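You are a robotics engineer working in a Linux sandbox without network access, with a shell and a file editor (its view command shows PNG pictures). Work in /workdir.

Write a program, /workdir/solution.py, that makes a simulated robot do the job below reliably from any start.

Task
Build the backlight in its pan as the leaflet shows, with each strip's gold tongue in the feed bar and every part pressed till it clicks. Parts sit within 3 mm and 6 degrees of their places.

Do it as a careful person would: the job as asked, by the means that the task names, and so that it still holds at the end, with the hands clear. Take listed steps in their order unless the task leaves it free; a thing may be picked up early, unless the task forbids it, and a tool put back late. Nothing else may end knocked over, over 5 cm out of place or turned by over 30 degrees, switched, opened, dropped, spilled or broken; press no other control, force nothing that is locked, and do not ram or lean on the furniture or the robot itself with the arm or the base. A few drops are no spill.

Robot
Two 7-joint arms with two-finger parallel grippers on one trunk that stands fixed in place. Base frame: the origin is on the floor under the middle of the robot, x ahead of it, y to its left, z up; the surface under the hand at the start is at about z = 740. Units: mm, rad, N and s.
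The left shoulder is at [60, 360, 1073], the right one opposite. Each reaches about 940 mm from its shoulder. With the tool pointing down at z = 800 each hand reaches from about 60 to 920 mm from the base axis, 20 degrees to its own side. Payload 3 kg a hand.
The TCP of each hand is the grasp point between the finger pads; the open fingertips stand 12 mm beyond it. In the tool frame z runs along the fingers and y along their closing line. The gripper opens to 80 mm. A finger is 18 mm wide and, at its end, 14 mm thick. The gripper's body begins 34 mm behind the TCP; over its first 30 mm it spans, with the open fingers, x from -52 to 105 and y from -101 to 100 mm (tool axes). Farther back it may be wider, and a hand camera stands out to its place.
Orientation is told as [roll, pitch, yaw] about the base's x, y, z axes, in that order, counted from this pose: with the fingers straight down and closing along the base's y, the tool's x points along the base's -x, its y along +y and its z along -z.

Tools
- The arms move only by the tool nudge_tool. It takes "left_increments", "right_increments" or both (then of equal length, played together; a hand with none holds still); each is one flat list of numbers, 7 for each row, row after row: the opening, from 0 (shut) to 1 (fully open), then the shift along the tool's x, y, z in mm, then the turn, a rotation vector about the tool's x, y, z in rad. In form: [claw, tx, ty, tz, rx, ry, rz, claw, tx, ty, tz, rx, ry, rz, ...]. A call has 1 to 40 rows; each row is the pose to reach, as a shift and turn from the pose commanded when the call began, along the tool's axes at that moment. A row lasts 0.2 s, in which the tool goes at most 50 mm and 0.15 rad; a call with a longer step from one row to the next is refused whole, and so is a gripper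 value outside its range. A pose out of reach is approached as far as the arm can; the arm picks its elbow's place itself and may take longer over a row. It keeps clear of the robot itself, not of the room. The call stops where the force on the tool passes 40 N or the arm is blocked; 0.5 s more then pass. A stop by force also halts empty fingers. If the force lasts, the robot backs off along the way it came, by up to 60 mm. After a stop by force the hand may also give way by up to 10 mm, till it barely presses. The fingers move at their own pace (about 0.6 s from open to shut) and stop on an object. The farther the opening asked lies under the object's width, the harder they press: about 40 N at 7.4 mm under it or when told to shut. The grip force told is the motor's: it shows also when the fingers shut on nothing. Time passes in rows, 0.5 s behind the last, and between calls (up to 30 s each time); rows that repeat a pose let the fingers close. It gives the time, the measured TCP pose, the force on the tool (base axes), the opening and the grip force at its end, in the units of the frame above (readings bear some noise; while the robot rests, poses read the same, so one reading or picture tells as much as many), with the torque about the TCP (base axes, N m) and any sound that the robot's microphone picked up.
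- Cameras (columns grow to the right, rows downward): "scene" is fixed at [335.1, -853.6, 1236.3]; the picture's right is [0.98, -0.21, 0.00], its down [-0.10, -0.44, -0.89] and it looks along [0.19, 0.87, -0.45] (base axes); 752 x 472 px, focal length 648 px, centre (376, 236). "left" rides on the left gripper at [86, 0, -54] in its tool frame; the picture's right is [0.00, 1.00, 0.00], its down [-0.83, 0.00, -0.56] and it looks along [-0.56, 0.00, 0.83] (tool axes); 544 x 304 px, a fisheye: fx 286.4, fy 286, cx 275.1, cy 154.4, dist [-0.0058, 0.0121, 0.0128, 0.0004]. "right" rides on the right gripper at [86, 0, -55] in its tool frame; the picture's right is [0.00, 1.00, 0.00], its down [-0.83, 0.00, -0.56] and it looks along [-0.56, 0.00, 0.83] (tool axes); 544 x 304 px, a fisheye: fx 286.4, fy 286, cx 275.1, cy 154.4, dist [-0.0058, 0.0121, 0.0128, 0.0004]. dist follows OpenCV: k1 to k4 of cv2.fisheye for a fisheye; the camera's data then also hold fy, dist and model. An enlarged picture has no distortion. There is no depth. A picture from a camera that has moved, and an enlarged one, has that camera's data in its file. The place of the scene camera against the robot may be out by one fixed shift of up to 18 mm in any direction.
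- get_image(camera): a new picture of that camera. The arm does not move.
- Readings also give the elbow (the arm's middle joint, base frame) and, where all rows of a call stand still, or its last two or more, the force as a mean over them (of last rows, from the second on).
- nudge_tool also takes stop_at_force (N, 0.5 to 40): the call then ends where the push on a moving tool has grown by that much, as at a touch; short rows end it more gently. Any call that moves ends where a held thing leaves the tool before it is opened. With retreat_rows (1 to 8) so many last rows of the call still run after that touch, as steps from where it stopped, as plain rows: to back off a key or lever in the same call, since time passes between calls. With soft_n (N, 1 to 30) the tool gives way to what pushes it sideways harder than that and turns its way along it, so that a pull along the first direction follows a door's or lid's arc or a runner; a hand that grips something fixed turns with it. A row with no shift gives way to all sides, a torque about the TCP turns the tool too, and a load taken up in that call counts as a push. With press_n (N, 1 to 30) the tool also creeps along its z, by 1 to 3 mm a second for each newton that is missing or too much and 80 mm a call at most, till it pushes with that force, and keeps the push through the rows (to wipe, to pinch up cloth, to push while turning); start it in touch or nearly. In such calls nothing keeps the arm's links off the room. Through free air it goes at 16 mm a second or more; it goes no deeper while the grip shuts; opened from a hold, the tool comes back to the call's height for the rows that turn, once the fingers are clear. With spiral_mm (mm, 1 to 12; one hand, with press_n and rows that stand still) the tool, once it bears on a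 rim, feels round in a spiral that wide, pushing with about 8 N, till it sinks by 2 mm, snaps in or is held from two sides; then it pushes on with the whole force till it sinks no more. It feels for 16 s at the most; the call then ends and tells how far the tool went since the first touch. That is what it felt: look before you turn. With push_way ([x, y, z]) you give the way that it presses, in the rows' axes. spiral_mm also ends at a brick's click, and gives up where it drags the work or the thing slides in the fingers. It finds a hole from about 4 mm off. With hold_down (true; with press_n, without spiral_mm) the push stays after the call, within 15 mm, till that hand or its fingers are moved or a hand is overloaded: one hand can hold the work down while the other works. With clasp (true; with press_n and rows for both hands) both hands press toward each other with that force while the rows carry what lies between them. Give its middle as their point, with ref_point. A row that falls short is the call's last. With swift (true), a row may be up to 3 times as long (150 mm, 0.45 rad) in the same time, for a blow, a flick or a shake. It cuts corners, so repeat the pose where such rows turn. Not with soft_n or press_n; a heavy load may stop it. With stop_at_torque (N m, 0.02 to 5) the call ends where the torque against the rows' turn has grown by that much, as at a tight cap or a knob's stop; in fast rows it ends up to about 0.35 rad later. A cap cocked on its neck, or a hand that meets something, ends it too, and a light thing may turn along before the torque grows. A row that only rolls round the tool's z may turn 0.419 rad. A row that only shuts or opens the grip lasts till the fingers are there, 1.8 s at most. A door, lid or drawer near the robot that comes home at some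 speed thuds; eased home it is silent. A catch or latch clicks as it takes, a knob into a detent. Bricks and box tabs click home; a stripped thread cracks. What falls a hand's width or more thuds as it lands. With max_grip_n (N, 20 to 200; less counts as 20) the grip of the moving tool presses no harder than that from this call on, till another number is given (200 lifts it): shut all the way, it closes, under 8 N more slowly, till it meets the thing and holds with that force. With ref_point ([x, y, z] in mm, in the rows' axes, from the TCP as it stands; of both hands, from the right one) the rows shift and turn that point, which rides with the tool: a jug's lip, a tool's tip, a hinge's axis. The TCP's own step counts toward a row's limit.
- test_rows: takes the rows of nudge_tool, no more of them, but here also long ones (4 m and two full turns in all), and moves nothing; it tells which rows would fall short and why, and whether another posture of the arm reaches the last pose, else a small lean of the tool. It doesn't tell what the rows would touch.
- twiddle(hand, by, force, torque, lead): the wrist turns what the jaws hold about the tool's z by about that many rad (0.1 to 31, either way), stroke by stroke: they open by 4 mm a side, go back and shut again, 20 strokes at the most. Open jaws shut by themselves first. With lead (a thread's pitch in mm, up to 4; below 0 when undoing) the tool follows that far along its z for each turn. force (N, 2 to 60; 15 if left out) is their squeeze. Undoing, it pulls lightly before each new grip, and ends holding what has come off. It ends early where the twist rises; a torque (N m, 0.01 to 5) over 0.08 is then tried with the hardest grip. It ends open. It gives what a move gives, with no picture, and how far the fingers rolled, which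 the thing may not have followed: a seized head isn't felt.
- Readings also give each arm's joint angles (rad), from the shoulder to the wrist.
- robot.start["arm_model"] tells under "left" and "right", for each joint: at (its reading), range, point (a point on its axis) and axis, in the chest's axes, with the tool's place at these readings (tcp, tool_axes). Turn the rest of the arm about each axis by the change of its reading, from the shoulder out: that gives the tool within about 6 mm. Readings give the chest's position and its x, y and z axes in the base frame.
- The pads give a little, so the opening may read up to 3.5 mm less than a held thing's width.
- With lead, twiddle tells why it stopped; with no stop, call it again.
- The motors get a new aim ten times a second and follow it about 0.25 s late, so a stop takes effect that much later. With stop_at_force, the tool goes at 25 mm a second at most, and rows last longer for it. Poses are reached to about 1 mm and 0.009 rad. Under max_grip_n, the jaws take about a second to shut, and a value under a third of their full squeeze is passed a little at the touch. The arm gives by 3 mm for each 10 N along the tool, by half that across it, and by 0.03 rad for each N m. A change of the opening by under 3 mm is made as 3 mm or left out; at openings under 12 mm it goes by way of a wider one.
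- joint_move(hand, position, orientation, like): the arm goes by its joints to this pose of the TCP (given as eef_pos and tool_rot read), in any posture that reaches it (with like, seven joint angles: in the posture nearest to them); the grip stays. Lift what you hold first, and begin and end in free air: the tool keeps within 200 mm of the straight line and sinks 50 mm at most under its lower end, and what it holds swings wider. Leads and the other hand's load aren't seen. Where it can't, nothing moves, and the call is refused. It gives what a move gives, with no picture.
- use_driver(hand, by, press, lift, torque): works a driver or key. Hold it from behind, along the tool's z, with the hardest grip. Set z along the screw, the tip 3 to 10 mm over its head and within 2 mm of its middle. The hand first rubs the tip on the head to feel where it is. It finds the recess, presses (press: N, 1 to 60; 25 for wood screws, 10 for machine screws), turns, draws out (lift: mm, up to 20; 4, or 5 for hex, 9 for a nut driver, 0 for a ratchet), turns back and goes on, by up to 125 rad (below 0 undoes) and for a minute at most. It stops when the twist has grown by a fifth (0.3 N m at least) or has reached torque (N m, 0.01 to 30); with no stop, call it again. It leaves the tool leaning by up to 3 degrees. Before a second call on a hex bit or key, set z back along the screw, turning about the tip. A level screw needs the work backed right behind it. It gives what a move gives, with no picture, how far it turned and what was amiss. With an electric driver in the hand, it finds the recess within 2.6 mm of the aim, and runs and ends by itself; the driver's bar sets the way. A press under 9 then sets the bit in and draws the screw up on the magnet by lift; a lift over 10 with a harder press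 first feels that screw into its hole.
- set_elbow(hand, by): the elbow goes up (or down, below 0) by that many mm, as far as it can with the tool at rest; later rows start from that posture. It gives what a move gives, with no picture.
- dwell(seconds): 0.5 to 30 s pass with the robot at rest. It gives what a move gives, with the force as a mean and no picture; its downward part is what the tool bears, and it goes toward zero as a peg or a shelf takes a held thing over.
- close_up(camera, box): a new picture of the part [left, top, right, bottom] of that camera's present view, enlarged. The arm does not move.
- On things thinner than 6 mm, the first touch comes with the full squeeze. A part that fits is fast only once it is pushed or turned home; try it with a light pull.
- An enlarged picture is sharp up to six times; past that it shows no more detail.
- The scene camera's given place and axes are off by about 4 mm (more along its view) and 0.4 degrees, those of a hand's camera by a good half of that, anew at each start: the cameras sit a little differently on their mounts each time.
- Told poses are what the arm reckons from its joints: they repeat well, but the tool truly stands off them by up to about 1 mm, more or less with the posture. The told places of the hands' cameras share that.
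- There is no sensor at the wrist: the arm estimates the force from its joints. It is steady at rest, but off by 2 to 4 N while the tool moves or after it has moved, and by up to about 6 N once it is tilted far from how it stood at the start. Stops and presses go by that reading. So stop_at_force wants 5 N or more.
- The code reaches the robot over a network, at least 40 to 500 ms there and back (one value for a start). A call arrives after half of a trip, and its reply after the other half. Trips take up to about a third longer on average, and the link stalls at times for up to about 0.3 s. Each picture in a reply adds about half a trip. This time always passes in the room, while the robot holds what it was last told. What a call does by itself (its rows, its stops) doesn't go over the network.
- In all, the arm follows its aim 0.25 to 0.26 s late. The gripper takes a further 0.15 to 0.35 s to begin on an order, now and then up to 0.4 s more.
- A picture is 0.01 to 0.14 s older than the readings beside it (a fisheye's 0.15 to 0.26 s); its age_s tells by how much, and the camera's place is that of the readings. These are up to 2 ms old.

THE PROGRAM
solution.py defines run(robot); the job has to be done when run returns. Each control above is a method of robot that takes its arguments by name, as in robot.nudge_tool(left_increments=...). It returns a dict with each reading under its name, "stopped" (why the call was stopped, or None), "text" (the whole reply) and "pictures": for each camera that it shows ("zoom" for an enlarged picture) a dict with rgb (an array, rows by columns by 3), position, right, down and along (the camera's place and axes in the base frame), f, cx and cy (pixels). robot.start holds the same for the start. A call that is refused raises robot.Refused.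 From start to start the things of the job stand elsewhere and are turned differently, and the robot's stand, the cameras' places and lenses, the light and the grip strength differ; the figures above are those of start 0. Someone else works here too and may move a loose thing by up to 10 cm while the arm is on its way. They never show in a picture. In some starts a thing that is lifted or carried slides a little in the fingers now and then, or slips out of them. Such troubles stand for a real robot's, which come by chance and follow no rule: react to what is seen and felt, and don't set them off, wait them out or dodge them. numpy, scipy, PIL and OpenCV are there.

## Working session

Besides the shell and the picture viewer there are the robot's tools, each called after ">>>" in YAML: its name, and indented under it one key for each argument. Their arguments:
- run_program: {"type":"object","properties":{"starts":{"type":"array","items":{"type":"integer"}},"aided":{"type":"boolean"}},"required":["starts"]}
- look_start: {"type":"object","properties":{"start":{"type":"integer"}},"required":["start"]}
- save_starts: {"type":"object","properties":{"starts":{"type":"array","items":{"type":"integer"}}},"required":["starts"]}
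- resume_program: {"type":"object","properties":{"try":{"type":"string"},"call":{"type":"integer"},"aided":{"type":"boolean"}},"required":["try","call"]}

Start 0 reads:
t: 0.0
left_eef_pos: [561.5, 248.3, 1029.4]
left_tool_rot: [0.0, 0.0, 0.0]
left_ft_force: [0.0, 0.0, 0.0]
left_ft_torque: [0.0, 0.0, 0.0]
left_gripper_width: 80.1
left_finger_force: 0.1
left_joint angles: [0.089, -0.054, 0.129, 2.246, 0.009, 0.949, 0.213]
left_elbow: [123.0, 344.1, 1393.1]
right_eef_pos: [510.7, -318.7, 1022.6]
right_tool_rot: [0.0, 0.002, 0.0]
right_ft_force: [0.0, 0.0, 0.0]
right_ft_torque: [0.0, 0.0, 0.0]
right_gripper_width: 80.1
right_finger_force: 0.1
right_joint angles: [0.005, -0.223, 0.084, 2.452, 0.024, 0.913, 0.072]
right_elbow: [69.9, -353.1, 1399.1]
chest position: [-0.1, 0.0, 1073.2]
chest axes: [[1.0, 0.0004, 0.0], [-0.0004, 1.0, 0.0], [0.0, 0.0, 1.0]]
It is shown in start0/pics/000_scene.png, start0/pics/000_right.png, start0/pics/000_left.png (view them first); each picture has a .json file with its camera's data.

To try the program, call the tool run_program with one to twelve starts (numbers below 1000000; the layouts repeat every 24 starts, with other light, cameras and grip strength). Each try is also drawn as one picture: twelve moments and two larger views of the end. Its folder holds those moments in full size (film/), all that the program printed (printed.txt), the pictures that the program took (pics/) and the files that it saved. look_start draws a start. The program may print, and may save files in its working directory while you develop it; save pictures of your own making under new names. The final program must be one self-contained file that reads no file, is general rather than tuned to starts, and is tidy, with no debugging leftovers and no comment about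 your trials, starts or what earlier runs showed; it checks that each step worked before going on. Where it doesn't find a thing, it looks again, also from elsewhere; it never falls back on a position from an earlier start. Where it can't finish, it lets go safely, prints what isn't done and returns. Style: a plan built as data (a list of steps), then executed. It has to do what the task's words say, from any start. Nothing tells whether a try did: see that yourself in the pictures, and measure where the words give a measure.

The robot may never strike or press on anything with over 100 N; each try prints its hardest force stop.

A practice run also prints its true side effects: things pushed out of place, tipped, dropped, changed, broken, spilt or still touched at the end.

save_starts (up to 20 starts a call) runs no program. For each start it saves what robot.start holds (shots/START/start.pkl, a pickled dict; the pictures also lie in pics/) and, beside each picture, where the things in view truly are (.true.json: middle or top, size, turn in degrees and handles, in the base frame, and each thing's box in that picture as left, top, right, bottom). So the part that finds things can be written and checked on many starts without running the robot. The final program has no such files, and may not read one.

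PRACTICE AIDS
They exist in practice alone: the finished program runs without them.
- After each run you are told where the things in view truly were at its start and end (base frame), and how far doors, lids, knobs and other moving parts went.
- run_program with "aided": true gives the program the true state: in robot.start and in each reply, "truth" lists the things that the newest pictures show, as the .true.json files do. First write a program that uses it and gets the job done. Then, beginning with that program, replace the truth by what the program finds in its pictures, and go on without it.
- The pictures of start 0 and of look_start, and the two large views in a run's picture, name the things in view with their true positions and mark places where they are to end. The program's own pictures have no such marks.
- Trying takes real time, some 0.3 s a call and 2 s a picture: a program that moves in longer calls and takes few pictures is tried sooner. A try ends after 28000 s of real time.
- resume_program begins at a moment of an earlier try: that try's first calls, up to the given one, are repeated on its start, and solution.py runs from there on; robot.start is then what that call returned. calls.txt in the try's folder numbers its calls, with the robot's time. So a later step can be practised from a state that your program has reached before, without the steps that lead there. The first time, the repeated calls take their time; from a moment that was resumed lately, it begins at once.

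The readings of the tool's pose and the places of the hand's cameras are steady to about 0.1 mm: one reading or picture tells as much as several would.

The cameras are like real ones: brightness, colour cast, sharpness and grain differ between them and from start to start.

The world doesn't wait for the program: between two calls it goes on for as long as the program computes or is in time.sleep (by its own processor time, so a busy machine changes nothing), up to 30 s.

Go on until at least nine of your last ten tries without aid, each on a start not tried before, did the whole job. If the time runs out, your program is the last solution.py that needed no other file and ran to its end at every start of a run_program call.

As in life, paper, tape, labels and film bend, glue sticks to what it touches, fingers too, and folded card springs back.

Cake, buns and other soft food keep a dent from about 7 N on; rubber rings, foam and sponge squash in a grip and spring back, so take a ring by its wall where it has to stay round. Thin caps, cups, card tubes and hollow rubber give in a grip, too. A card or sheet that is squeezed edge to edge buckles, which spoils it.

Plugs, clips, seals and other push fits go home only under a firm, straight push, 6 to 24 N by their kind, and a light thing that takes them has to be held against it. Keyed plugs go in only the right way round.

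```bash
cd /workdir; ls -laR . | head -50; cat start0/pics/*.json
```

```text
.:
total 16
drwxr-xr-x  4 agent agent 4096 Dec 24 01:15 .
drwxr-xr-x 22 root  root  4096 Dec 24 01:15 ..
drwxr-xr-x  2 agent agent 4096 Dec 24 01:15 pics
drwxr-xr-x  3 agent agent 4096 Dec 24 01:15 start0

./pics:
total 8
drwxr-xr-x 2 agent agent 4096 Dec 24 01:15 .
drwxr-xr-x 4 agent agent 4096 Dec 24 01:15 ..

./start0:
total 12
drwxr-xr-x 3 agent agent 4096 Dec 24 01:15 .
drwxr-xr-x 4 agent agent 4096 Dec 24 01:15 ..
drwxr-xr-x 2 agent agent 4096 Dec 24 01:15 pics

./start0/pics:
total 1052
drwxr-xr-x 2 agent agent   4096 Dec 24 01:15 .
drwxr-xr-x 3 agent agent   4096 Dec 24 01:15 ..
-rw-r--r-- 1 agent agent    267 Jan  1  1970 000_left.json
-rw-r--r-- 1 agent agent 290613 Jan  1  1970 000_left.png
-rw-r--r-- 1 agent agent    269 Jan  1  1970 000_right.json
-rw-r--r-- 1 agent agent 243755 Jan  1  1970 000_right.png
-rw-r--r-- 1 agent agent    197 Jan  1  1970 000_scene.json
-rw-r--r-- 1 agent agent 516663 Jan  1  1970 000_scene.png
{"position": [476.2, 248.5, 1083.7], "right": [0.0012, 1.0, 0.0023], "down": [0.8265, -0.0024, 0.563], "along": [0.563, 0.0013, -0.8265], "f": 286.4, "cx": 275.1, "cy": 154.4, "fy": 286.0, "dist": [-0.0058, 0.0121, 0.0128, 0.0004], "model": "fisheye", "age_s": 0.218}{"position": [426.2, -319.4, 1076.6], "right": [0.001, 1.0, 0.0026], "down": [0.8272, -0.0023, 0.5619], "along": [0.5619, 0.0015, -0.8272], "f": 286.4, "cx": 275.1, "cy": 154.4, "fy": 286.0, "dist": [-0.0058, 0.0121, 0.0128, 0.0004], "model": "fisheye", "age_s": 0.227}{"position": [335.1, -853.6, 1236.3], "right": [0.9774, -0.2116, 0.0], "down": [-0.0953, -0.4403, -0.8928], "along": [0.1889, 0.8725, -0.4505], "f": 648.4, "cx": 376.0, "cy": 236.0, "age_s": 0.039}
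```

View /workdir/start0/pics/000_scene.png

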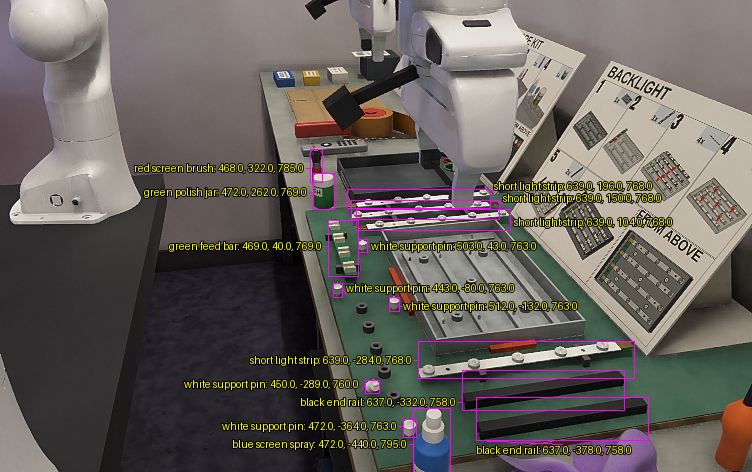

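View /workdir/start0/pics/000_right.png

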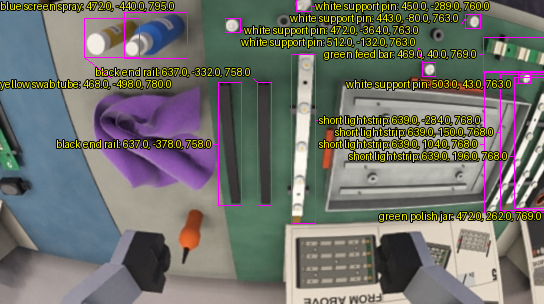

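View /workdir/start0/pics/000_left.png

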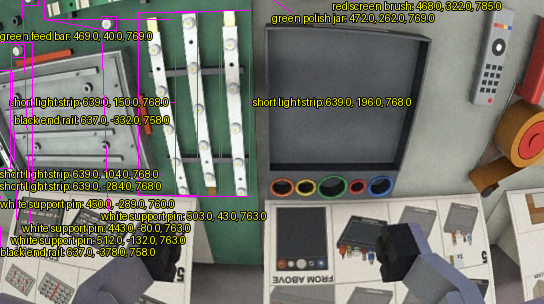

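>>> save_starts:
  starts: [0,1,2,3,4,5,6,7,8,9,10,11,12,13,14,15,16,17,18,19]

```text
shots/0: start.pkl, pics/000_scene.true.json, pics/000_right.true.json, pics/000_left.true.json
shots/1: start.pkl, pics/000_scene.true.json, pics/000_right.true.json, pics/000_left.true.json
shots/2: start.pkl, pics/000_scene.true.json, pics/000_right.true.json, pics/000_left.true.json
shots/3: start.pkl, pics/000_scene.true.json, pics/000_right.true.json, pics/000_left.true.json
shots/4: start.pkl, pics/000_scene.true.json, pics/000_right.true.json, pics/000_left.true.json
shots/5: start.pkl, pics/000_scene.true.json, pics/000_right.true.json, pics/000_left.true.json
shots/6: start.pkl, pics/000_scene.true.json, pics/000_right.true.json, pics/000_left.true.json
shots/7: start.pkl, pics/000_scene.true.json, pics/000_right.true.json, pics/000_left.true.json
shots/8: start.pkl, pics/000_scene.true.json, pics/000_right.true.json, pics/000_left.true.json
shots/9: start.pkl, pics/000_scene.true.json, pics/000_right.true.json, pics/000_left.true.json
shots/10: start.pkl, pics/000_scene.true.json, pics/000_right.true.json, pics/000_left.true.json
shots/11: start.pkl, pics/000_scene.true.json, pics/000_right.true.json, pics/000_left.true.json
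shots/12: start.pkl, pics/000_scene.true.json, pics/000_right.true.json, pics/000_left.true.json
shots/13: start.pkl, pics/000_scene.true.json, pics/000_right.true.json, pics/000_left.true.json
shots/14: start.pkl, pics/000_scene.true.json, pics/000_right.true.json, pics/000_left.true.json
shots/15: start.pkl, pics/000_scene.true.json, pics/000_right.true.json, pics/000_left.true.json
shots/16: start.pkl, pics/000_scene.true.json, pics/000_right.true.json, pics/000_left.true.json
shots/17: start.pkl, pics/000_scene.true.json, pics/000_right.true.json, pics/000_left.true.json
shots/18: start.pkl, pics/000_scene.true.json, pics/000_right.true.json, pics/000_left.true.json
shots/19: start.pkl, pics/000_scene.true.json, pics/000_right.true.json, pics/000_left.true.json
```

>>> look_start:
  start: 1

```text
t: 0.0
left_eef_pos: [673.7, 117.3, 1025.6]
left_tool_rot: [0.0, 0.0, 0.0]
left_ft_force: [0.0, 0.0, 0.0]
left_ft_torque: [0.0, 0.0, 0.0]
left_gripper_width: 79.9
left_finger_force: 0.1
left_joint angles: [0.318, 0.379, 0.068, 1.672, -0.028, 1.093, 0.394]
left_elbow: [242.0, 293.9, 1336.2]
right_eef_pos: [483.3, -328.5, 1095.5]
right_tool_rot: [0.0, -0.002, 0.002]
right_ft_force: [0.0, 0.0, 0.0]
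right_ft_torque: [0.0, 0.0, 0.0]
right_gripper_width: 79.9
right_finger_force: 0.1
right_joint angles: [-0.005, -0.396, 0.073, 2.419, 0.031, 1.115, 0.047]
right_elbow: [14.0, -354.0, 1396.0]
chest position: [-0.0, 0.1, 1072.9]
chest axes: [[1.0, 0.0004, 0.0], [-0.0004, 1.0, 0.0], [0.0, 0.0, 1.0]]
pictures: runs/002_start1/pics/000_scene.png, runs/002_start1/pics/000_right.png, runs/002_start1/pics/000_left.png
```

```bash
cd /workdir; cat shots/0/pics/000_scene.true.json; echo; python3 -c "
import pickle
d=pickle.load(open('shots/0/start.pkl','rb'))
for k,v in d.items():
    if k=='pictures':
        for c,p in v.items(): print(c,{a:(b if a!='rgb' else b.shape) for a,b in p.items()})
    else: print(k,repr(v))
"; nproc; free -g; python3 -V; pip list 2>/dev/null
```

```text
{"time_s": 0.0, "things": [{"name": "green feed bar", "centre": [469.0, 40.0, 769.0], "size": [18.0, 176.0, 10.0], "yaw": 0.0, "tilt": 0, "foot_top_z": [764.0, 773.0], "box": [328, 220, 358, 276]}, {"name": "short light strip", "centre": [639.0, 104.0, 768.0], "size": [268.0, 16.0, 8.0], "yaw": 0.0, "tilt": 0, "foot_top_z": [764.0, 772.0], "box": [356, 209, 510, 230]}, {"name": "short light strip", "centre": [639.0, 150.0, 768.0], "size": [268.0, 16.0, 8.0], "yaw": -180.0, "tilt": 0, "foot_top_z": [764.0, 772.0], "box": [351, 200, 499, 219]}, {"name": "short light strip", "centre": [639.0, 196.0, 768.0], "size": [268.0, 16.0, 8.0], "yaw": 0.0, "tilt": 0, "foot_top_z": [764.0, 772.0], "box": [347, 189, 490, 208]}, {"name": "short light strip", "centre": [639.0, -284.0, 768.0], "size": [268.0, 16.0, 8.0], "yaw": -180.0, "tilt": 0, "foot_top_z": [764.0, 772.0], "box": [418, 341, 634, 378]}, {"name": "white support pin", "centre": [450.0, -289.0, 760.0], "size": [13.0, 13.0, 22.0], "yaw": -145.0, "tilt":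 134, "foot_top_z": [747.0, 773.0], "box": [365, 380, 379, 393]}, {"name": "white support pin", "centre": [503.0, 43.0, 763.0], "size": [13.0, 13.0, 22.0], "yaw": 81.0, "tilt": 0, "foot_top_z": [752.0, 773.0], "box": [358, 239, 367, 252]}, {"name": "white support pin", "centre": [443.0, -80.0, 763.0], "size": [13.0, 13.0, 22.0], "yaw": 1.0, "tilt": 0, "foot_top_z": [752.0, 773.0], "box": [333, 283, 342, 297]}, {"name": "white support pin", "centre": [512.0, -132.0, 763.0], "size": [13.0, 13.0, 22.0], "yaw": 133.0, "tilt": 0, "foot_top_z": [752.0, 773.0], "box": [389, 297, 399, 311]}, {"name": "white support pin", "centre": [472.0, -364.0, 763.0], "size": [13.0, 13.0, 22.0], "yaw": -75.0, "tilt": 0, "foot_top_z": [752.0, 773.0], "box": [403, 419, 416, 437]}, {"name": "black end rail", "centre": [637.0, -332.0, 758.0], "size": [14.0, 189.0, 12.0], "yaw": -90.0, "tilt": 0, "foot_top_z": [752.0, 764.0], "box": [462, 370, 624, 410]}, {"name": "black end rail", "centre": [637.0, -378.0, 758.0], "size": [14.0, 189.0, 12.0], "yaw": -90.0, "tilt": 0, "foot_top_z": [752.0, 764.0], "box": [476, 397, 648, 440]}, {"name": "blue screen spray", "centre": [472.0, -440.0, 795.0], "size": [32.0, 32.0, 110.0], "yaw": -90.0, "tilt": 0, "foot_top_z": [740.0, 850.0], "box": [413, 408, 450, 472]}, {"name": "red screen brush", "centre": [468.0, 322.0, 785.0], "size": [21.0, 21.0, 90.0], "yaw": -90.0, "tilt": 0, "foot_top_z": [740.0, 830.0], "box": [310, 149, 322, 182]}, {"name": "green polish jar", "centre": [472.0, 262.0, 769.0], "size": [38.0, 38.0, 58.0], "yaw": -90.0, "tilt": 0, "foot_top_z": [740.0, 798.0], "box": [313, 173, 334, 209]}, {"name": "yellow swab tube", "centre": [468.0, -498.0, 780.0], "size": [23.0, 23.0, 80.0], "yaw": -90.0, "tilt": 0, "foot_top_z": [740.0, 820.0]}]}
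stopped None
text 't: 0.0\nleft_eef_pos: [561.5, 248.3, 1029.4]\nleft_tool_rot: [0.0, 0.0, 0.0]\nleft_ft_force: [0.0, 0.0, 0.0]\nleft_ft_torque: [0.0, 0.0, 0.0]\nleft_gripper_width: 80.1\nleft_finger_force: 0.1\nleft_joint angles: [0.089, -0.054, 0.129, 2.246, 0.009, 0.949, 0.213]\nleft_elbow: [123.0, 344.1, 1393.1]\nright_eef_pos: [510.7, -318.7, 1022.6]\nright_tool_rot: [0.0, 0.002, 0.0]\nright_ft_force: [0.0, 0.0, 0.0]\nright_ft_torque: [0.0, 0.0, 0.0]\nright_gripper_width: 80.1\nright_finger_force: 0.1\nright_joint angles: [0.005, -0.223, 0.084, 2.452, 0.024, 0.913, 0.072]\nright_elbow: [69.9, -353.1, 1399.1]\nchest position: [-0.1, 0.0, 1073.2]\nchest axes: [[1.0, 0.0004, 0.0], [-0.0004, 1.0, 0.0], [0.0, 0.0, 1.0]]'
t 0.0
left_eef_pos [561.5, 248.3, 1029.4]
left_tool_rot [0.0, 0.0, 0.0]
left_ft_force [0.0, 0.0, 0.0]
left_ft_torque [0.0, 0.0, 0.0]
left_gripper_width 80.1
left_finger_force 0.1
left_joint angles [0.089, -0.054, 0.129, 2.246, 0.009, 0.949, 0.213]
left_elbow [123.0, 344.1, 1393.1]
right_eef_pos [510.7, -318.7, 1022.6]
right_tool_rot [0.0, 0.002, 0.0]
right_ft_force [0.0, 0.0, 0.0]
right_ft_torque [0.0, 0.0, 0.0]
right_gripper_width 80.1
right_finger_force 0.1
right_joint angles [0.005, -0.223, 0.084, 2.452, 0.024, 0.913, 0.072]
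right_elbow [69.9, -353.1, 1399.1]
chest position [-0.1, 0.0, 1073.2]
chest axes [[1.0, 0.0004, 0.0], [-0.0004, 1.0, 0.0], [0.0, 0.0, 1.0]]
scene {'position': array([ 335.1, -853.6, 1236.3]), 'right': array([ 0.9774, -0.2116,  0.    ]), 'down': array([-0.0953, -0.4403, -0.8928]), 'along': array([ 0.1889,  0.8725, -0.4505]), 'f': 648.4, 'cx': 376.0, 'cy': 236.0, 'age_s': 0.039, 'rgb': (472, 752, 3)}
right {'position': array([ 426.2, -319.4, 1076.6]), 'right': array([0.001 , 1.    , 0.0026]), 'down': array([ 0.8272, -0.0023,  0.5619]), 'along': array([ 0.5619,  0.0015, -0.8272]), 'f': 286.4, 'cx': 275.1, 'cy': 154.4, 'fy': 286.0, 'dist': array([-0.0058,  0.0121,  0.0128,  0.0004]), 'model': 'fisheye', 'age_s': 0.227, 'rgb': (304, 544, 3)}
left {'position': array([ 476.2,  248.5, 1083.7]), 'right': array([0.0012, 1.    , 0.0023]), 'down': array([ 0.8265, -0.0024,  0.563 ]), 'along': array([ 0.563 ,  0.0013, -0.8265]), 'f': 286.4, 'cx': 275.1, 'cy': 154.4, 'fy': 286.0, 'dist': array([-0.0058,  0.0121,  0.0128,  0.0004]), 'model': 'fisheye', 'age_s': 0.218, 'rgb': (304, 544, 3)}
arm_model {'left': {'at': [0.08919, -0.05393, 0.12898, 2.24624, 0.00855, 0.94859, 0.2131], 'range': [[-2.86234, 2.86234], [-1.72788, 1.72788], [-2.86234, 2.86234], [0.10472, 3.03687], [-2.86234, 2.86234], [-0.57596, 3.12414], [-3.64774, 2.07694]], 'point': [[60.0, 360.0, 0.0], [60.0, 360.0, 0.0], [43.1, 361.5, 315.5], [123.5, 343.7, 319.9], [475.3, 266.8, 163.3], [475.3, 266.8, 163.3], [561.4, 248.2, 56.3]], 'axis': [[0.0, 0.0, -1.0], [0.0891, 0.996, 0.0], [0.0536, -0.0048, -0.9986], [0.2162, 0.9763, 0.0069], [-0.7944, 0.1718, 0.5826], [0.2114, 0.9774, 0.0], [-0.0002, 0.0001, 1.0]], 'slides': [False, False, False, False, False, False, False], 'tcp': [561.4, 248.2, -43.7], 'tool_axes': [[-1.0, -0.0002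, -0.0002], [-0.0002, 1.0, -0.0001], [0.0002, -0.0001, -1.0]]}, 'right': {'at': [0.00576, -0.22358, 0.0836, 2.45219, 0.02409, 0.91351, 0.07208], 'range': [[-2.86234, 2.86234], [-1.72788, 1.72788], [-2.86234, 2.86234], [0.10472, 3.03687], [-2.86234, 2.86234], [-0.57596, 3.12414], [-3.64774, 2.07694]], 'point': [[60.0, -360.0, 0.0], [60.0, -360.0, 0.0], [-10.1, -360.4, 308.1], [70.1, -353.0, 326.4], [423.2, -325.3, 156.6], [423.2, -325.3, 156.6], [510.8, -318.9, 49.5]], 'axis': [[0.0, 0.0, 1.0], [-0.0057, 1.0, 0.0], [-0.2217, -0.0013, 0.9751], [-0.0871, 0.996, -0.0185], [0.7888, 0.0576, -0.6119], [-0.0724, 0.9974, 0.0006], [-0.0013, 0.0005, -1.0]], 'slides': [False, False, False, False, False, False, False], 'tcp': [510.7, -318.8, -50.5], 'tool_axes': [[-1.0, -0.0004, 0.0013], [-0.0004, 1.0, 0.0005], [-0.0013, 0.0005, -1.0]]}}
2
               total        used        free      shared  buff/cache   available
Mem:               3           0           3           0           0           3
Swap:              0           0           0
Python 3.13.15
```

```bash
cd /workdir; python3 -c "
from PIL import Image
for g in range(0,20,4):
    W=Image.new('RGB',(752*2,472*2))
    for i in range(4):
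        W.paste(Image.open(f'shots/{g+i}/pics/000_scene.png'),((i%2)*752,(i//2)*472))
    W.save(f'pics/scenes{g}.png')
"
```

```text
(no output)
```

View /workdir/pics/scenes0.png

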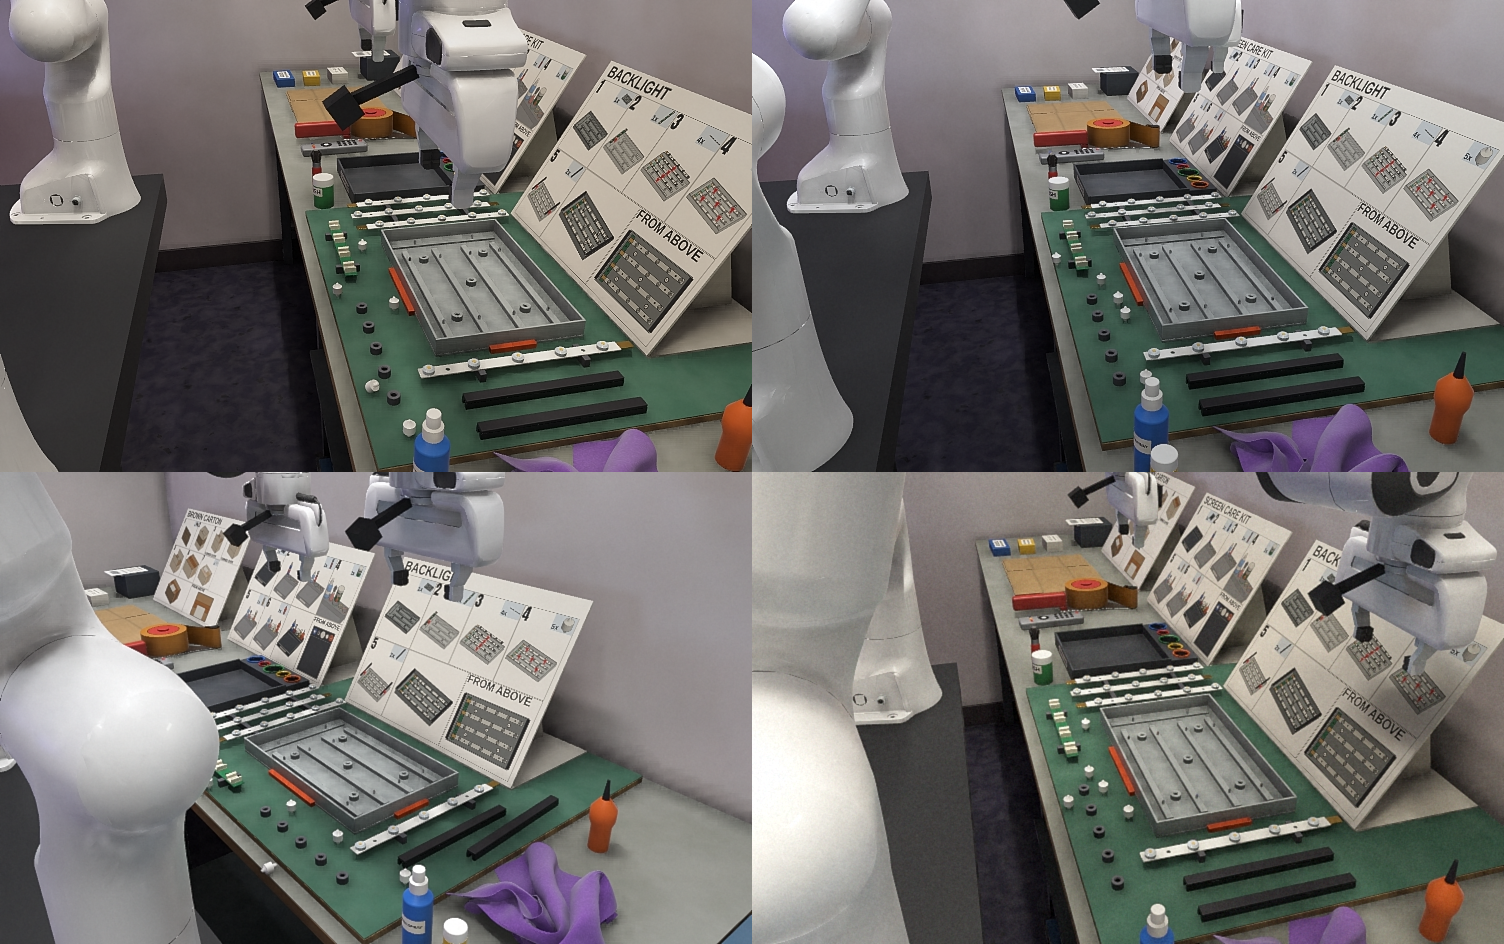

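```bash
cd /workdir; cat > tt.py <<'E'
import json,sys,glob
def truth(s):
    out={}
    for f in glob.glob(f'shots/{s}/pics/*.true.json'):
        for t in json.load(open(f))['things']:
            out[(t['name'],tuple(t.get('centre',t.get('top',[]))))]=t
    return list(out.values())
if __name__=='__main__':
  for s in sys.argv[1:]:
    print('==',s)
    T=truth(s)
    for n in sorted(set(t['name'] for t in T)):
        if 'screen' in n or 'jar' in n or 'swab' in n: continue
        print('  ',n,' | '.join(f"{[int(c) for c in t['centre']]} y{t['yaw']:.0f}"+(f" T{t['tilt']}" if t['tilt'] else '') for t in T if t['name']==n))
E
python3 tt.py $(seq 0 19)
```

```text
== 0
   black end rail [637, -332, 758] y-90 | [637, -378, 758] y-90
   green feed bar [469, 40, 769] y0
   short light strip [639, 104, 768] y0 | [639, 150, 768] y-180 | [639, 196, 768] y0 | [639, -284, 768] y-180
   white support pin [450, -289, 760] y-145 T134 | [503, 43, 763] y81 | [443, -80, 763] y1 | [512, -132, 763] y133 | [472, -364, 763] y-75
== 1
   backlight leaflet [832, -140, 885] y-90
   black end rail [587, -382, 758] y-90 | [587, -428, 758] y-90
   green feed bar [419, -10, 769] y0
   short light strip [589, 54, 768] y0 | [589, 100, 768] y-180 | [589, 146, 768] y0 | [589, -334, 768] y-180
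   white support pin [440, -133, 763] y5 | [447, -371, 763] y-178 | [454, -232, 763] y-103 | [385, -51, 763] y92 | [453, -191, 763] y-60
== 2
   backlight leaflet [732, -90, 885] y-90
   backlight pan [485, -90, 765] y-90
   black end rail [487, -332, 758] y-90 | [565, -369, 758] y94
   green feed bar [319, 40, 769] y0
   green job board [557, -90, 752] y-90
   short light strip [489, 104, 768] y0 | [489, 150, 768] y-180 | [489, 196, 768] y0 | [489, -284, 768] y-180
   white support pin [288, -9, 763] y-94 | [359, -244, 763] y-108 | [375, -360, 763] y87 | [350, -144, 763] y156 | [266, -224, 746] y88 T90
== 3
   backlight leaflet [732, 10, 885] y-90
   black end rail [487, -232, 758] y-90 | [487, -278, 758] y-90
   green feed bar [319, 140, 769] y0
   orange dust blower [632, -355, 792] y-90
   short light strip [489, 204, 768] y0 | [489, 250, 768] y180 | [489, 296, 768] y0 | [489, -184, 768] y180
   white support pin [358, 142, 763] y-28 | [334, 8, 763] y-63 | [345, -33, 763] y90 | [292, -53, 763] y176 | [364, -95, 763] y-89
== 4
   backlight pan [635, 10, 765] y-90
   black end rail [637, -232, 758] y-90 | [637, -278, 758] y-90
   green feed bar [469, 140, 769] y0
   short light strip [639, 204, 768] y0 | [639, 250, 768] y-180 | [639, 296, 768] y0 | [639, -184, 768] y-180
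   white support pin [512, 163, 763] y22 | [511, -58, 763] y63 | [519, -258, 763] y-65 | [515, -96, 763] y37 | [472, -133, 763] y84
== 5
   black end rail [684, -333, 758] y81 | [637, -378, 758] y-90
   green feed bar [469, 40, 769] y0
   orange dust blower [782, -455, 792] y-90
   short light strip [639, 104, 768] y0 | [639, 150, 768] y-180 | [639, 196, 768] y0 | [639, -284, 768] y-180
   white support pin [540, -333, 763] y87 | [568, -337, 763] y1 | [508, -95, 763] y-58 | [491, -126, 763] y-18 | [437, -199, 763] y-142
== 6
   backlight leaflet [832, -40, 885] y-90
   black end rail [587, -282, 758] y-90 | [500, -323, 758] y-89
   green feed bar [419, 90, 769] y0
   green job board [657, -40, 752] y-90
   short light strip [589, 154, 768] y0 | [589, 200, 768] y180 | [589, 246, 768] y0 | [589, -234, 768] y180
   white support pin [466, -97, 763] y85 | [387, 132, 763] y-124 | [386, -286, 763] y124 | [406, -243, 763] y156 | [391, 2, 763] y-180
== 7
   backlight pan [635, 10, 765] y-90
   black end rail [637, -232, 758] y-90 | [637, -278, 758] y-90
   green feed bar [469, 140, 769] y0
   short light strip [639, 204, 768] y0 | [639, 250, 768] y-180 | [639, 296, 768] y0 | [639, -184, 768] y-180
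   white support pin [449, -66, 763] y67 | [475, 26, 763] y157 | [497, -73, 763] y103 | [514, 50, 763] y-106 | [505, -103, 763] y-24
== 8
   backlight leaflet [732, -40, 885] y-90
   black end rail [487, -282, 758] y-90 | [487, -328, 758] y-90
   green feed bar [319, 90, 769] y0
   green job board [557, -40, 752] y-90
   orange dust blower [632, -405, 792] y-90
   short light strip [489, 154, 768] y0 | [489, 200, 768] y180 | [489, 246, 768] y0 | [489, -234, 768] y180
   white support pin [341, -54, 763] y-9 | [326, -196, 763] y31 | [363, -129, 763] y-18 | [285, -178, 763] y58 | [362, -158, 763] y-87
== 9
   black end rail [685, -172, 758] y84 | [696, -228, 758] y-94
   green feed bar [519, 190, 769] y0
   short light strip [689, 254, 768] y0 | [689, 300, 768] y-180 | [689, 346, 768] y0 | [689, -134, 768] y-180
   white support pin [554, -37, 763] y97 | [546, -83, 763] y-39 | [488, 25, 763] y-128 | [536, -188, 763] y77 | [565, -221, 763] y-11
== 10
   backlight leaflet [782, -90, 885] y-90
   black end rail [537, -332, 758] y-90 | [537, -378, 758] y-90
   caddy leaflet [797, 440, 873] y-90
   green feed bar [369, 40, 769] y0
   short light strip [539, 104, 768] y0 | [539, 150, 768] y180 | [539, 196, 768] y0 | [539, -284, 768] y180
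   white support pin [404, -93, 763] y-139 | [397, -192, 763] y-164 | [343, -230, 763] y123 | [340, -94, 763] y116 | [390, -119, 758] y113 T90
== 11
   black end rail [687, -332, 758] y-90 | [687, -378, 758] y-90
   green feed bar [519, 40, 769] y0
   short light strip [689, 104, 768] y0 | [689, 150, 768] y-180 | [689, 196, 768] y0 | [689, -284, 768] y-180
   white support pin [497, -153, 763] y-30 | [550, -35, 763] y-6 | [491, -303, 763] y-159 | [558, -108, 763] y172 | [516, -374, 763] y-138
== 12
   backlight pan [535, 10, 765] y-90
   black end rail [537, -232, 758] y-90 | [537, -278, 758] y-90
   green feed bar [369, 140, 769] y0
   short light strip [539, 204, 768] y0 | [539, 250, 768] y180 | [539, 296, 768] y0 | [539, -184, 768] y180
   white support pin [406, -104, 763] y84 | [382, -168, 763] y-114 | [342, -10, 763] y113 | [406, 30, 763] y9 | [377, 2, 763] y17
== 13
   black end rail [687, -332, 758] y-90 | [687, -378, 758] y-90
   green feed bar [519, 40, 769] y0
   short light strip [689, 104, 768] y0 | [689, 150, 768] y180 | [689, 196, 768] y0 | [689, -284, 768] y180
   white support pin [543, -339, 763] y23 | [543, -149, 763] y107 | [554, -375, 763] y-3 | [514, -92, 763] y95 | [469, -316, 746] y-147 T90
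== 14
   black end rail [716, -240, 758] y-88 | [622, -280, 758] y93
   green feed bar [469, 140, 769] y0
   short light strip [639, 204, 768] y0 | [639, 250, 768] y-180 | [639, 296, 768] y0 | [639, -184, 768] y-180
   white support pin [500, 74, 763] y43 | [452, -111, 763] y104 | [468, -283, 763] y53 | [439, -23, 763] y-43 | [452, -82, 763] y60
== 15
   backlight pan [585, -90, 765] y-90
   black end rail [587, -332, 758] y-90 | [587, -378, 758] y-90
   green feed bar [419, 40, 769] y0
   short light strip [589, 104, 768] y0 | [589, 150, 768] y-180 | [589, 196, 768] y0 | [589, -284, 768] y-180
   white support pin [384, -214, 763] y-179 | [411, -205, 763] y-87 | [456, -384, 763] y126 | [434, -83, 763] y38 | [461, -234, 763] y136
== 16
   black end rail [587, -282, 758] y-90 | [587, -328, 758] y-90
   green feed bar [419, 90, 769] y0
   short light strip [589, 154, 768] y0 | [589, 200, 768] y180 | [589, 246, 768] y0 | [589, -234, 768] y180
   white support pin [387, -314, 763] y-148 | [462, -292, 763] y171 | [453, -336, 763] y168 | [442, -49, 763] y6 | [412, -33, 763] y161
== 17
   black end rail [587, -332, 758] y-90 | [587, -378, 758] y-90
   green feed bar [419, 40, 769] y0
   short light strip [589, 104, 768] y0 | [589, 150, 768] y180 | [589, 196, 768] y0 | [589, -284, 768] y180
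   white support pin [388, 59, 763] y-114 | [419, -80, 763] y-137 | [461, -54, 763] y-88 | [384, -87, 763] y110 | [427, -347, 763] y137
== 18
   backlight leaflet [732, 10, 885] y-90
   black end rail [487, -232, 758] y-90 | [487, -278, 758] y-90
   green feed bar [319, 140, 769] y0
   short light strip [489, 204, 768] y0 | [489, 250, 768] y180 | [489, 296, 768] y0 | [489, -184, 768] y180
   white support pin [319, 7, 763] y-4 | [342, -103, 763] y-137 | [319, -249, 763] y68 | [371, -253, 763] y-162 | [304, -75, 763] y130
== 19
   backlight pan [685, 10, 765] y-90
   black end rail [687, -232, 758] y-90 | [687, -278, 758] y-90
   green feed bar [519, 140, 769] y0
   short light strip [689, 204, 768] y0 | [689, 250, 768] y-180 | [689, 296, 768] y0 | [689, -184, 768] y-180
   white support pin [507, 10, 763] y-168 | [563, 116, 763] y121 | [560, 60, 763] y-173 | [536, -233, 763] y-60 | [559, -12, 763] y-33
```

View /workdir/pics/scenes4.png

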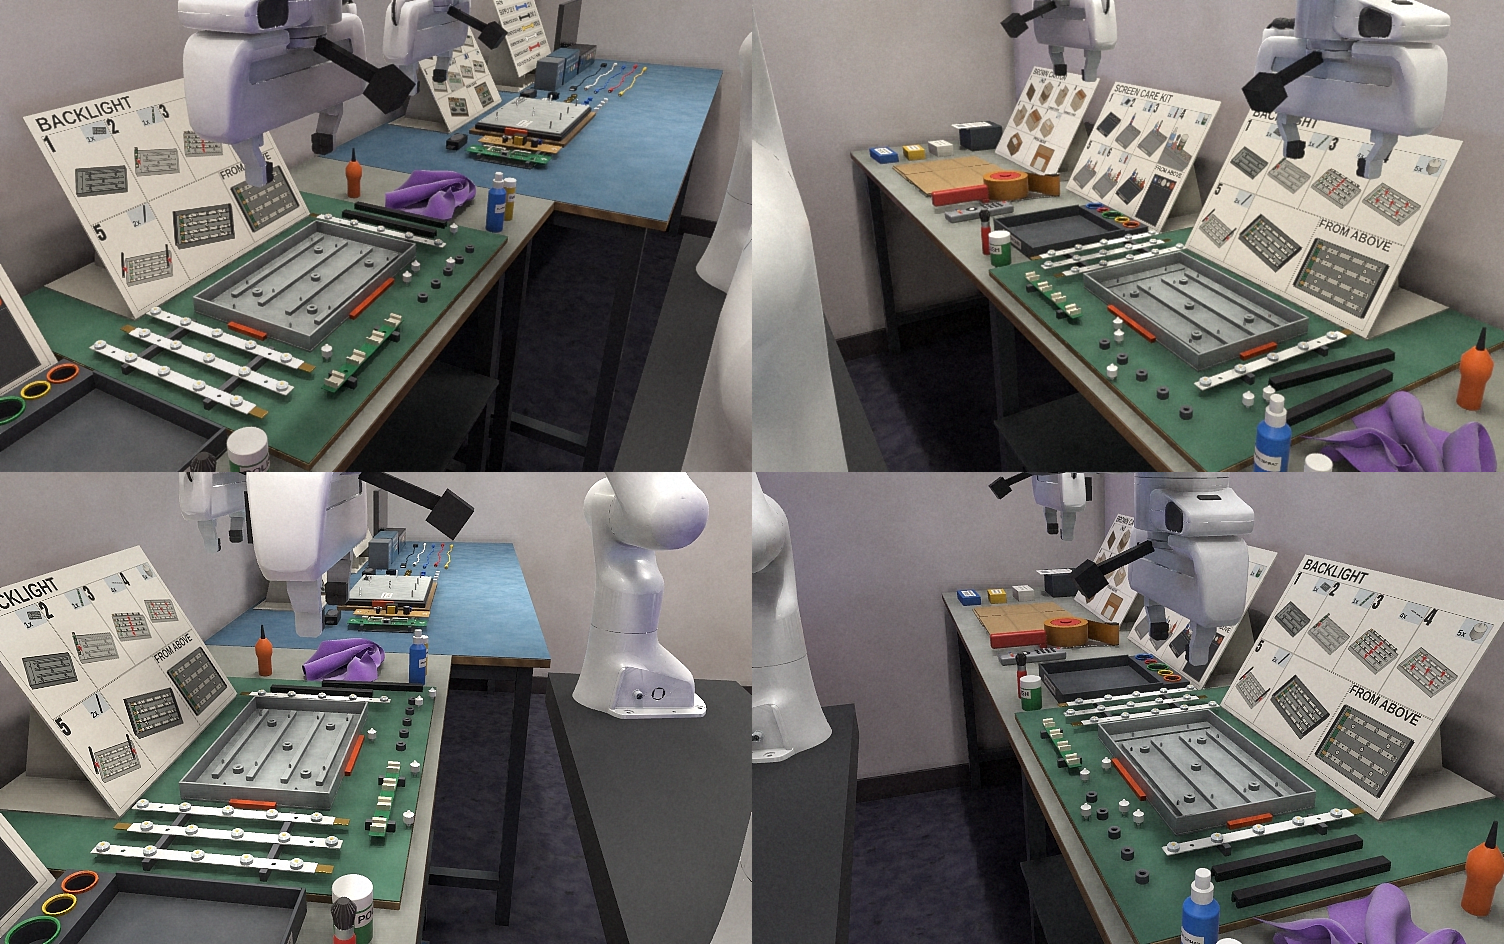

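>>> save_starts:
  starts: [20,21,22,23,24,25,26,48]

```text
shots/20: start.pkl, pics/000_scene.true.json, pics/000_right.true.json, pics/000_left.true.json
shots/21: start.pkl, pics/000_scene.true.json, pics/000_right.true.json, pics/000_left.true.json
shots/22: start.pkl, pics/000_scene.true.json, pics/000_right.true.json, pics/000_left.true.json
shots/23: start.pkl, pics/000_scene.true.json, pics/000_right.true.json, pics/000_left.true.json
shots/24: start.pkl, pics/000_scene.true.json, pics/000_right.true.json, pics/000_left.true.json
shots/25: start.pkl, pics/000_scene.true.json, pics/000_right.true.json, pics/000_left.true.json
shots/26: start.pkl, pics/000_scene.true.json, pics/000_right.true.json, pics/000_left.true.json
shots/48: start.pkl, pics/000_scene.true.json, pics/000_right.true.json, pics/000_left.true.json
```

```bash
cd /workdir; python3 tt.py 20 21 22 23 24 25 26 48; python3 - <<'E'
from tt import *
seen=set()
for s in range(24):
    for t in truth(s):
        if t['name'] not in seen:
            seen.add(t['name']); print(s,t)
import pickle
for s in list(range(27))+[48]:
    d=pickle.load(open(f'shots/{s}/start.pkl','rb'))
    print(s,d['left_eef_pos'],d['right_eef_pos'],d['pictures']['scene']['position'],d['pictures']['scene']['f'],d['pictures']['left']['f'],d['pictures']['left']['cx'])
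E
```

```text
== 20
   backlight leaflet [832, -40, 885] y-90
   black end rail [587, -282, 758] y-90 | [587, -328, 758] y-90
   green feed bar [419, 90, 769] y0
   short light strip [589, 154, 768] y0 | [589, 200, 768] y-180 | [589, 246, 768] y0 | [589, -234, 768] y-180
   white support pin [425, 214, 763] y-114 | [467, -282, 763] y-90 | [390, -233, 763] y-101 | [396, -283, 763] y175 | [387, -337, 763] y-165
== 21
   backlight leaflet [732, 10, 885] y-90
   black end rail [487, -232, 758] y-90 | [487, -278, 758] y-90
   caddy leaflet [747, 540, 873] y-90
   green feed bar [319, 140, 769] y0
   orange dust blower [632, -355, 792] y-90
   short light strip [489, 204, 768] y0 | [489, 250, 768] y180 | [489, 296, 768] y0 | [489, -184, 768] y180
   white support pin [287, 116, 763] y-25 | [352, -259, 763] y22 | [284, 76, 763] y84 | [328, -93, 763] y107 | [287, -47, 763] y-174
== 22
   black end rail [637, -282, 758] y-90 | [637, -328, 758] y-90
   green feed bar [469, 90, 769] y0
   short light strip [639, 154, 768] y0 | [639, 200, 768] y-180 | [639, 246, 768] y0 | [639, -234, 768] y-180
   white support pin [499, -172, 763] y137 | [456, -159, 763] y93 | [452, -314, 763] y86 | [445, -30, 763] y42 | [507, -42, 763] y-94
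== 23
   black end rail [587, -382, 758] y-90 | [587, -428, 758] y-90
   green feed bar [419, -10, 769] y0
   short light strip [589, 54, 768] y0 | [589, 100, 768] y-180 | [589, 146, 768] y0 | [589, -334, 768] y-180
   white support pin [384, -315, 763] y-165 | [387, -410, 763] y-78 | [451, -89, 763] y31 | [430, -417, 763] y164 | [412, -293, 763] y7
== 24
   black end rail [637, -332, 758] y-90 | [637, -378, 758] y-90
   green feed bar [469, 40, 769] y0
   short light strip [639, 104, 768] y0 | [639, 150, 768] y-180 | [639, 196, 768] y0 | [639, -284, 768] y-180
   white support pin [450, -289, 760] y-145 T134 | [503, 43, 763] y81 | [443, -80, 763] y1 | [512, -132, 763] y133 | [472, -364, 763] y-75
== 25
   black end rail [587, -382, 758] y-90 | [587, -428, 758] y-90
   green feed bar [419, -10, 769] y0
   short light strip [589, 54, 768] y0 | [589, 100, 768] y180 | [589, 146, 768] y0 | [589, -334, 768] y180
   white support pin [440, -133, 763] y5 | [447, -371, 763] y-178 | [454, -232, 763] y-103 | [385, -51, 763] y92 | [453, -191, 763] y-60
== 26
   backlight leaflet [732, -90, 885] y-90
   black end rail [487, -332, 758] y-90 | [565, -369, 758] y94
   green feed bar [319, 40, 769] y0
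   green job board [557, -90, 752] y-90
   orange dust blower [632, -455, 792] y-90
   short light strip [489, 104, 768] y0 | [489, 150, 768] y-180 | [489, 196, 768] y0 | [489, -284, 768] y-180
   white support pin [288, -9, 763] y-94 | [359, -244, 763] y-108 | [375, -360, 763] y87 | [350, -144, 763] y156 | [266, -224, 746] y88 T90
== 48
   backlight pan [635, -90, 765] y-90
   black end rail [637, -332, 758] y-90 | [637, -378, 758] y-90
   green feed bar [469, 40, 769] y0
   short light strip [639, 104, 768] y0 | [639, 150, 768] y-180 | [639, 196, 768] y0 | [639, -284, 768] y-180
   white support pin [450, -289, 760] y-145 T134 | [503, 43, 763] y81 | [443, -80, 763] y1 | [512, -132, 763] y133 | [472, -364, 763] y-75
0 {'name': 'green feed bar', 'centre': [469.0, 40.0, 769.0], 'size': [18.0, 176.0, 10.0], 'yaw': 0.0, 'tilt': 0, 'foot_top_z': [764.0, 773.0], 'box': [44, -23, 171, 19]}
0 {'name': 'short light strip', 'centre': [639.0, 104.0, 768.0], 'size': [268.0, 16.0, 8.0], 'yaw': 0.0, 'tilt': 0, 'foot_top_z': [764.0, 772.0], 'box': [138, 12, 197, 195]}
0 {'name': 'white support pin', 'centre': [450.0, -289.0, 760.0], 'size': [13.0, 13.0, 22.0], 'yaw': -145.0, 'tilt': 134, 'foot_top_z': [747.0, 773.0], 'box': [-51, 22, -39, 38]}
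0 {'name': 'black end rail', 'centre': [637.0, -332.0, 758.0], 'size': [14.0, 189.0, 12.0], 'yaw': -90.0, 'tilt': 0, 'foot_top_z': [752.0, 764.0], 'box': [-46, 70, 10, 168]}
0 {'name': 'blue screen spray', 'centre': [472.0, -440.0, 795.0], 'size': [32.0, 32.0, 110.0], 'yaw': -90.0, 'tilt': 0, 'foot_top_z': [740.0, 850.0]}
0 {'name': 'red screen brush', 'centre': [468.0, 322.0, 785.0], 'size': [21.0, 21.0, 90.0], 'yaw': -90.0, 'tilt': 0, 'foot_top_z': [740.0, 830.0], 'box': [332, -34, 373, -7]}
0 {'name': 'green polish jar', 'centre': [472.0, 262.0, 769.0], 'size': [38.0, 38.0, 58.0], 'yaw': -90.0, 'tilt': 0, 'foot_top_z': [740.0, 798.0], 'box': [272, -39, 313, -1]}
0 {'name': 'yellow swab tube', 'centre': [468.0, -498.0, 780.0], 'size': [23.0, 23.0, 80.0], 'yaw': -90.0, 'tilt': 0, 'foot_top_z': [740.0, 820.0]}
1 {'name': 'screen care caddy', 'centre': [602.0, 285.0, 755.0], 'size': [200.0, 256.0, 30.0], 'yaw': -90.0, 'tilt': 0, 'foot_top_z': [740.0, 770.0], 'box': [312, -121, 549, 119]}
1 {'name': 'backlight leaflet', 'centre': [832.0, -140.0, 885.0], 'size': [420.0, 193.0, 265.0], 'yaw': -90.0, 'tilt': 0, 'foot_top_z': [752.0, 1017.0], 'box': [-62, 105, 252, 374]}
2 {'name': 'backlight pan', 'centre': [485.0, -90.0, 765.0], 'size': [306.0, 196.0, 26.0], 'yaw': -90.0, 'tilt': 0, 'foot_top_z': [752.0, 778.0], 'box': [-28, -69, 235, 125]}
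2 {'name': 'green job board', 'centre': [557.0, -90.0, 752.0], 'size': [620.0, 550.0, 24.0], 'yaw': -90.0, 'tilt': 0, 'foot_top_z': [740.0, 764.0], 'box': [-61, -149, 410, 227]}
3 {'name': 'orange dust blower', 'centre': [632.0, -355.0, 792.0], 'size': [34.0, 34.0, 104.0], 'yaw': -90.0, 'tilt': 0, 'foot_top_z': [740.0, 844.0], 'box': [-63, 151, -28, 186]}
5 {'name': 'purple screen cloth', 'centre': [613.0, -500.0, 759.0], 'corners': [[545.0, -409.0, 759.0], [570.0, -568.0, 742.0], [707.0, -524.0, 752.0], [683.0, -408.0, 747.0]], 'top_z': 798.0, 'own_corners': [[545.0, -409.0, 759.0], [618.0, -491.0, 741.0], [666.0, -545.0, 741.0], [642.0, -397.0, 740.0]], 'lies_open': 0.24, 'box': [-37, 68, 42, 148]}
10 {'name': 'caddy leaflet', 'centre': [797.0, 440.0, 873.0], 'size': [420.0, 193.0, 265.0], 'yaw': -90.0, 'tilt': 0, 'foot_top_z': [740.0, 1005.0], 'box': [285, 106, 613, 390]}
0 [561.5, 248.3, 1029.4] [510.7, -318.7, 1022.6] [ 335.1 -853.6 1236.3] 648.4 286.4 275.1
1 [673.7, 117.3, 1025.6] [483.3, -328.5, 1095.5] [ 295.4 -934.6 1202.6] 648.4 286.4 275.1
2 [528.9, 124.1, 1028.9] [484.2, -263.4, 1084.0] [ -47.3 -815.6 1261. ] 648.4 286.4 275.1
3 [492.5, 349.4, 1016.3] [657.7, -158.9, 992.9] [ 183.3 -727.1 1273.5] 618.2 286.4 275.1
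4 [456.5, 286.7, 1063.7] [518.0, -117.1, 1050.0] [ 136.2  723.4 1225.6] 648.4 286.4 275.1
5 [545.7, 95.5, 1096.8] [580.0, -377.7, 1053.9] [  79.9 -807.7 1192.1] 648.4 286.4 275.1
6 [437.5, 318.5, 1065.0] [678.6, -108.9, 1051.6] [ 331.3  791.3 1182.5] 648.4 286.4 275.1
7 [525.4, 322.3, 1062.6] [520.5, -163.6, 1003.6] [ 251.8 -755.7 1174.2] 648.4 286.4 275.1
8 [601.5, 176.2, 1029.0] [633.4, -283.3, 1067.8] [ 175.5  751.2 1194.9] 648.4 286.4 275.1
9 [575.2, 337.4, 1073.3] [508.0, -140.4, 998.9] [ 328.4  866.  1096.2] 648.4 286.4 275.1
10 [648.8, 208.0, 991.6] [466.3, -263.9, 1094.2] [  89.1 -808.  1266.7] 648.4 286.4 275.1
11 [651.0, 245.6, 1015.1] [496.2, -305.0, 1020.6] [ 326.7  735.8 1127.5] 648.4 286.4 275.1
12 [453.8, 275.6, 1064.2] [488.3, -172.3, 989.3] [ 204.7  769.2 1267.6] 648.4 286.4 275.1
13 [624.9, 150.6, 997.2] [552.0, -324.2, 1008.3] [ 217.9 -844.3 1206.6] 648.4 286.4 275.1
14 [548.6, 322.7, 1063.5] [583.6, -173.4, 1062.0] [ 347.2 -829.3 1056.9] 648.4 286.4 275.1
15 [627.9, 226.2, 1031.8] [594.8, -270.8, 1035.2] [ 142.3  702.4 1051.2] 648.4 286.4 275.1
16 [484.4, 202.6, 1076.8] [480.3, -247.6, 1096.7] [  96.8  688.  1209.9] 648.4 286.4 275.1
17 [511.1, 164.1, 1039.0] [464.1, -269.7, 1043.9] [ 272.6  706.3 1179.9] 648.4 286.4 275.1
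18 [478.7, 305.6, 1041.9] [614.4, -112.2, 1043.4] [    3.2 -1112.1  1220.3] 648.4 286.4 275.1
19 [611.4, 333.0, 1009.8] [669.7, -159.8, 1084.8] [ 265.  -764.9 1082. ] 648.4 286.4 275.1
20 [638.1, 119.7, 1090.2] [470.7, -309.5, 1017.1] [ 252.1  769.6 1164.7] 648.4 286.4 275.1
21 [638.7, 252.2, 1021.7] [618.9, -172.9, 1070.6] [ 222.   801.2 1250.5] 648.4 286.4 275.1
22 [600.7, 325.9, 995.8] [566.3, -236.2, 1031.0] [  34.1 -735.  1057.1] 648.4 286.4 275.1
23 [602.7, 98.5, 1080.3] [426.2, -315.4, 1062.1] [ 172.1 -934.3 1148.2] 648.4 286.4 275.1
24 [518.0, 214.3, 989.3] [481.1, -262.0, 1092.1] [ 147.3 -835.9 1118.9] 648.4 286.4 275.1
25 [631.4, 149.1, 1036.4] [514.0, -375.9, 1097.9] [  38.2 -868.3 1099.9] 648.4 286.4 275.1
26 [679.2, 136.4, 1084.4] [577.3, -307.4, 1006.5] [ 203.9 -934.7 1138. ] 648.4 286.4 275.1
48 [531.1, 177.4, 996.1] [545.8, -222.5, 1069.0] [ 238.3 -874.9 1141. ] 648.4 286.4 275.1
```

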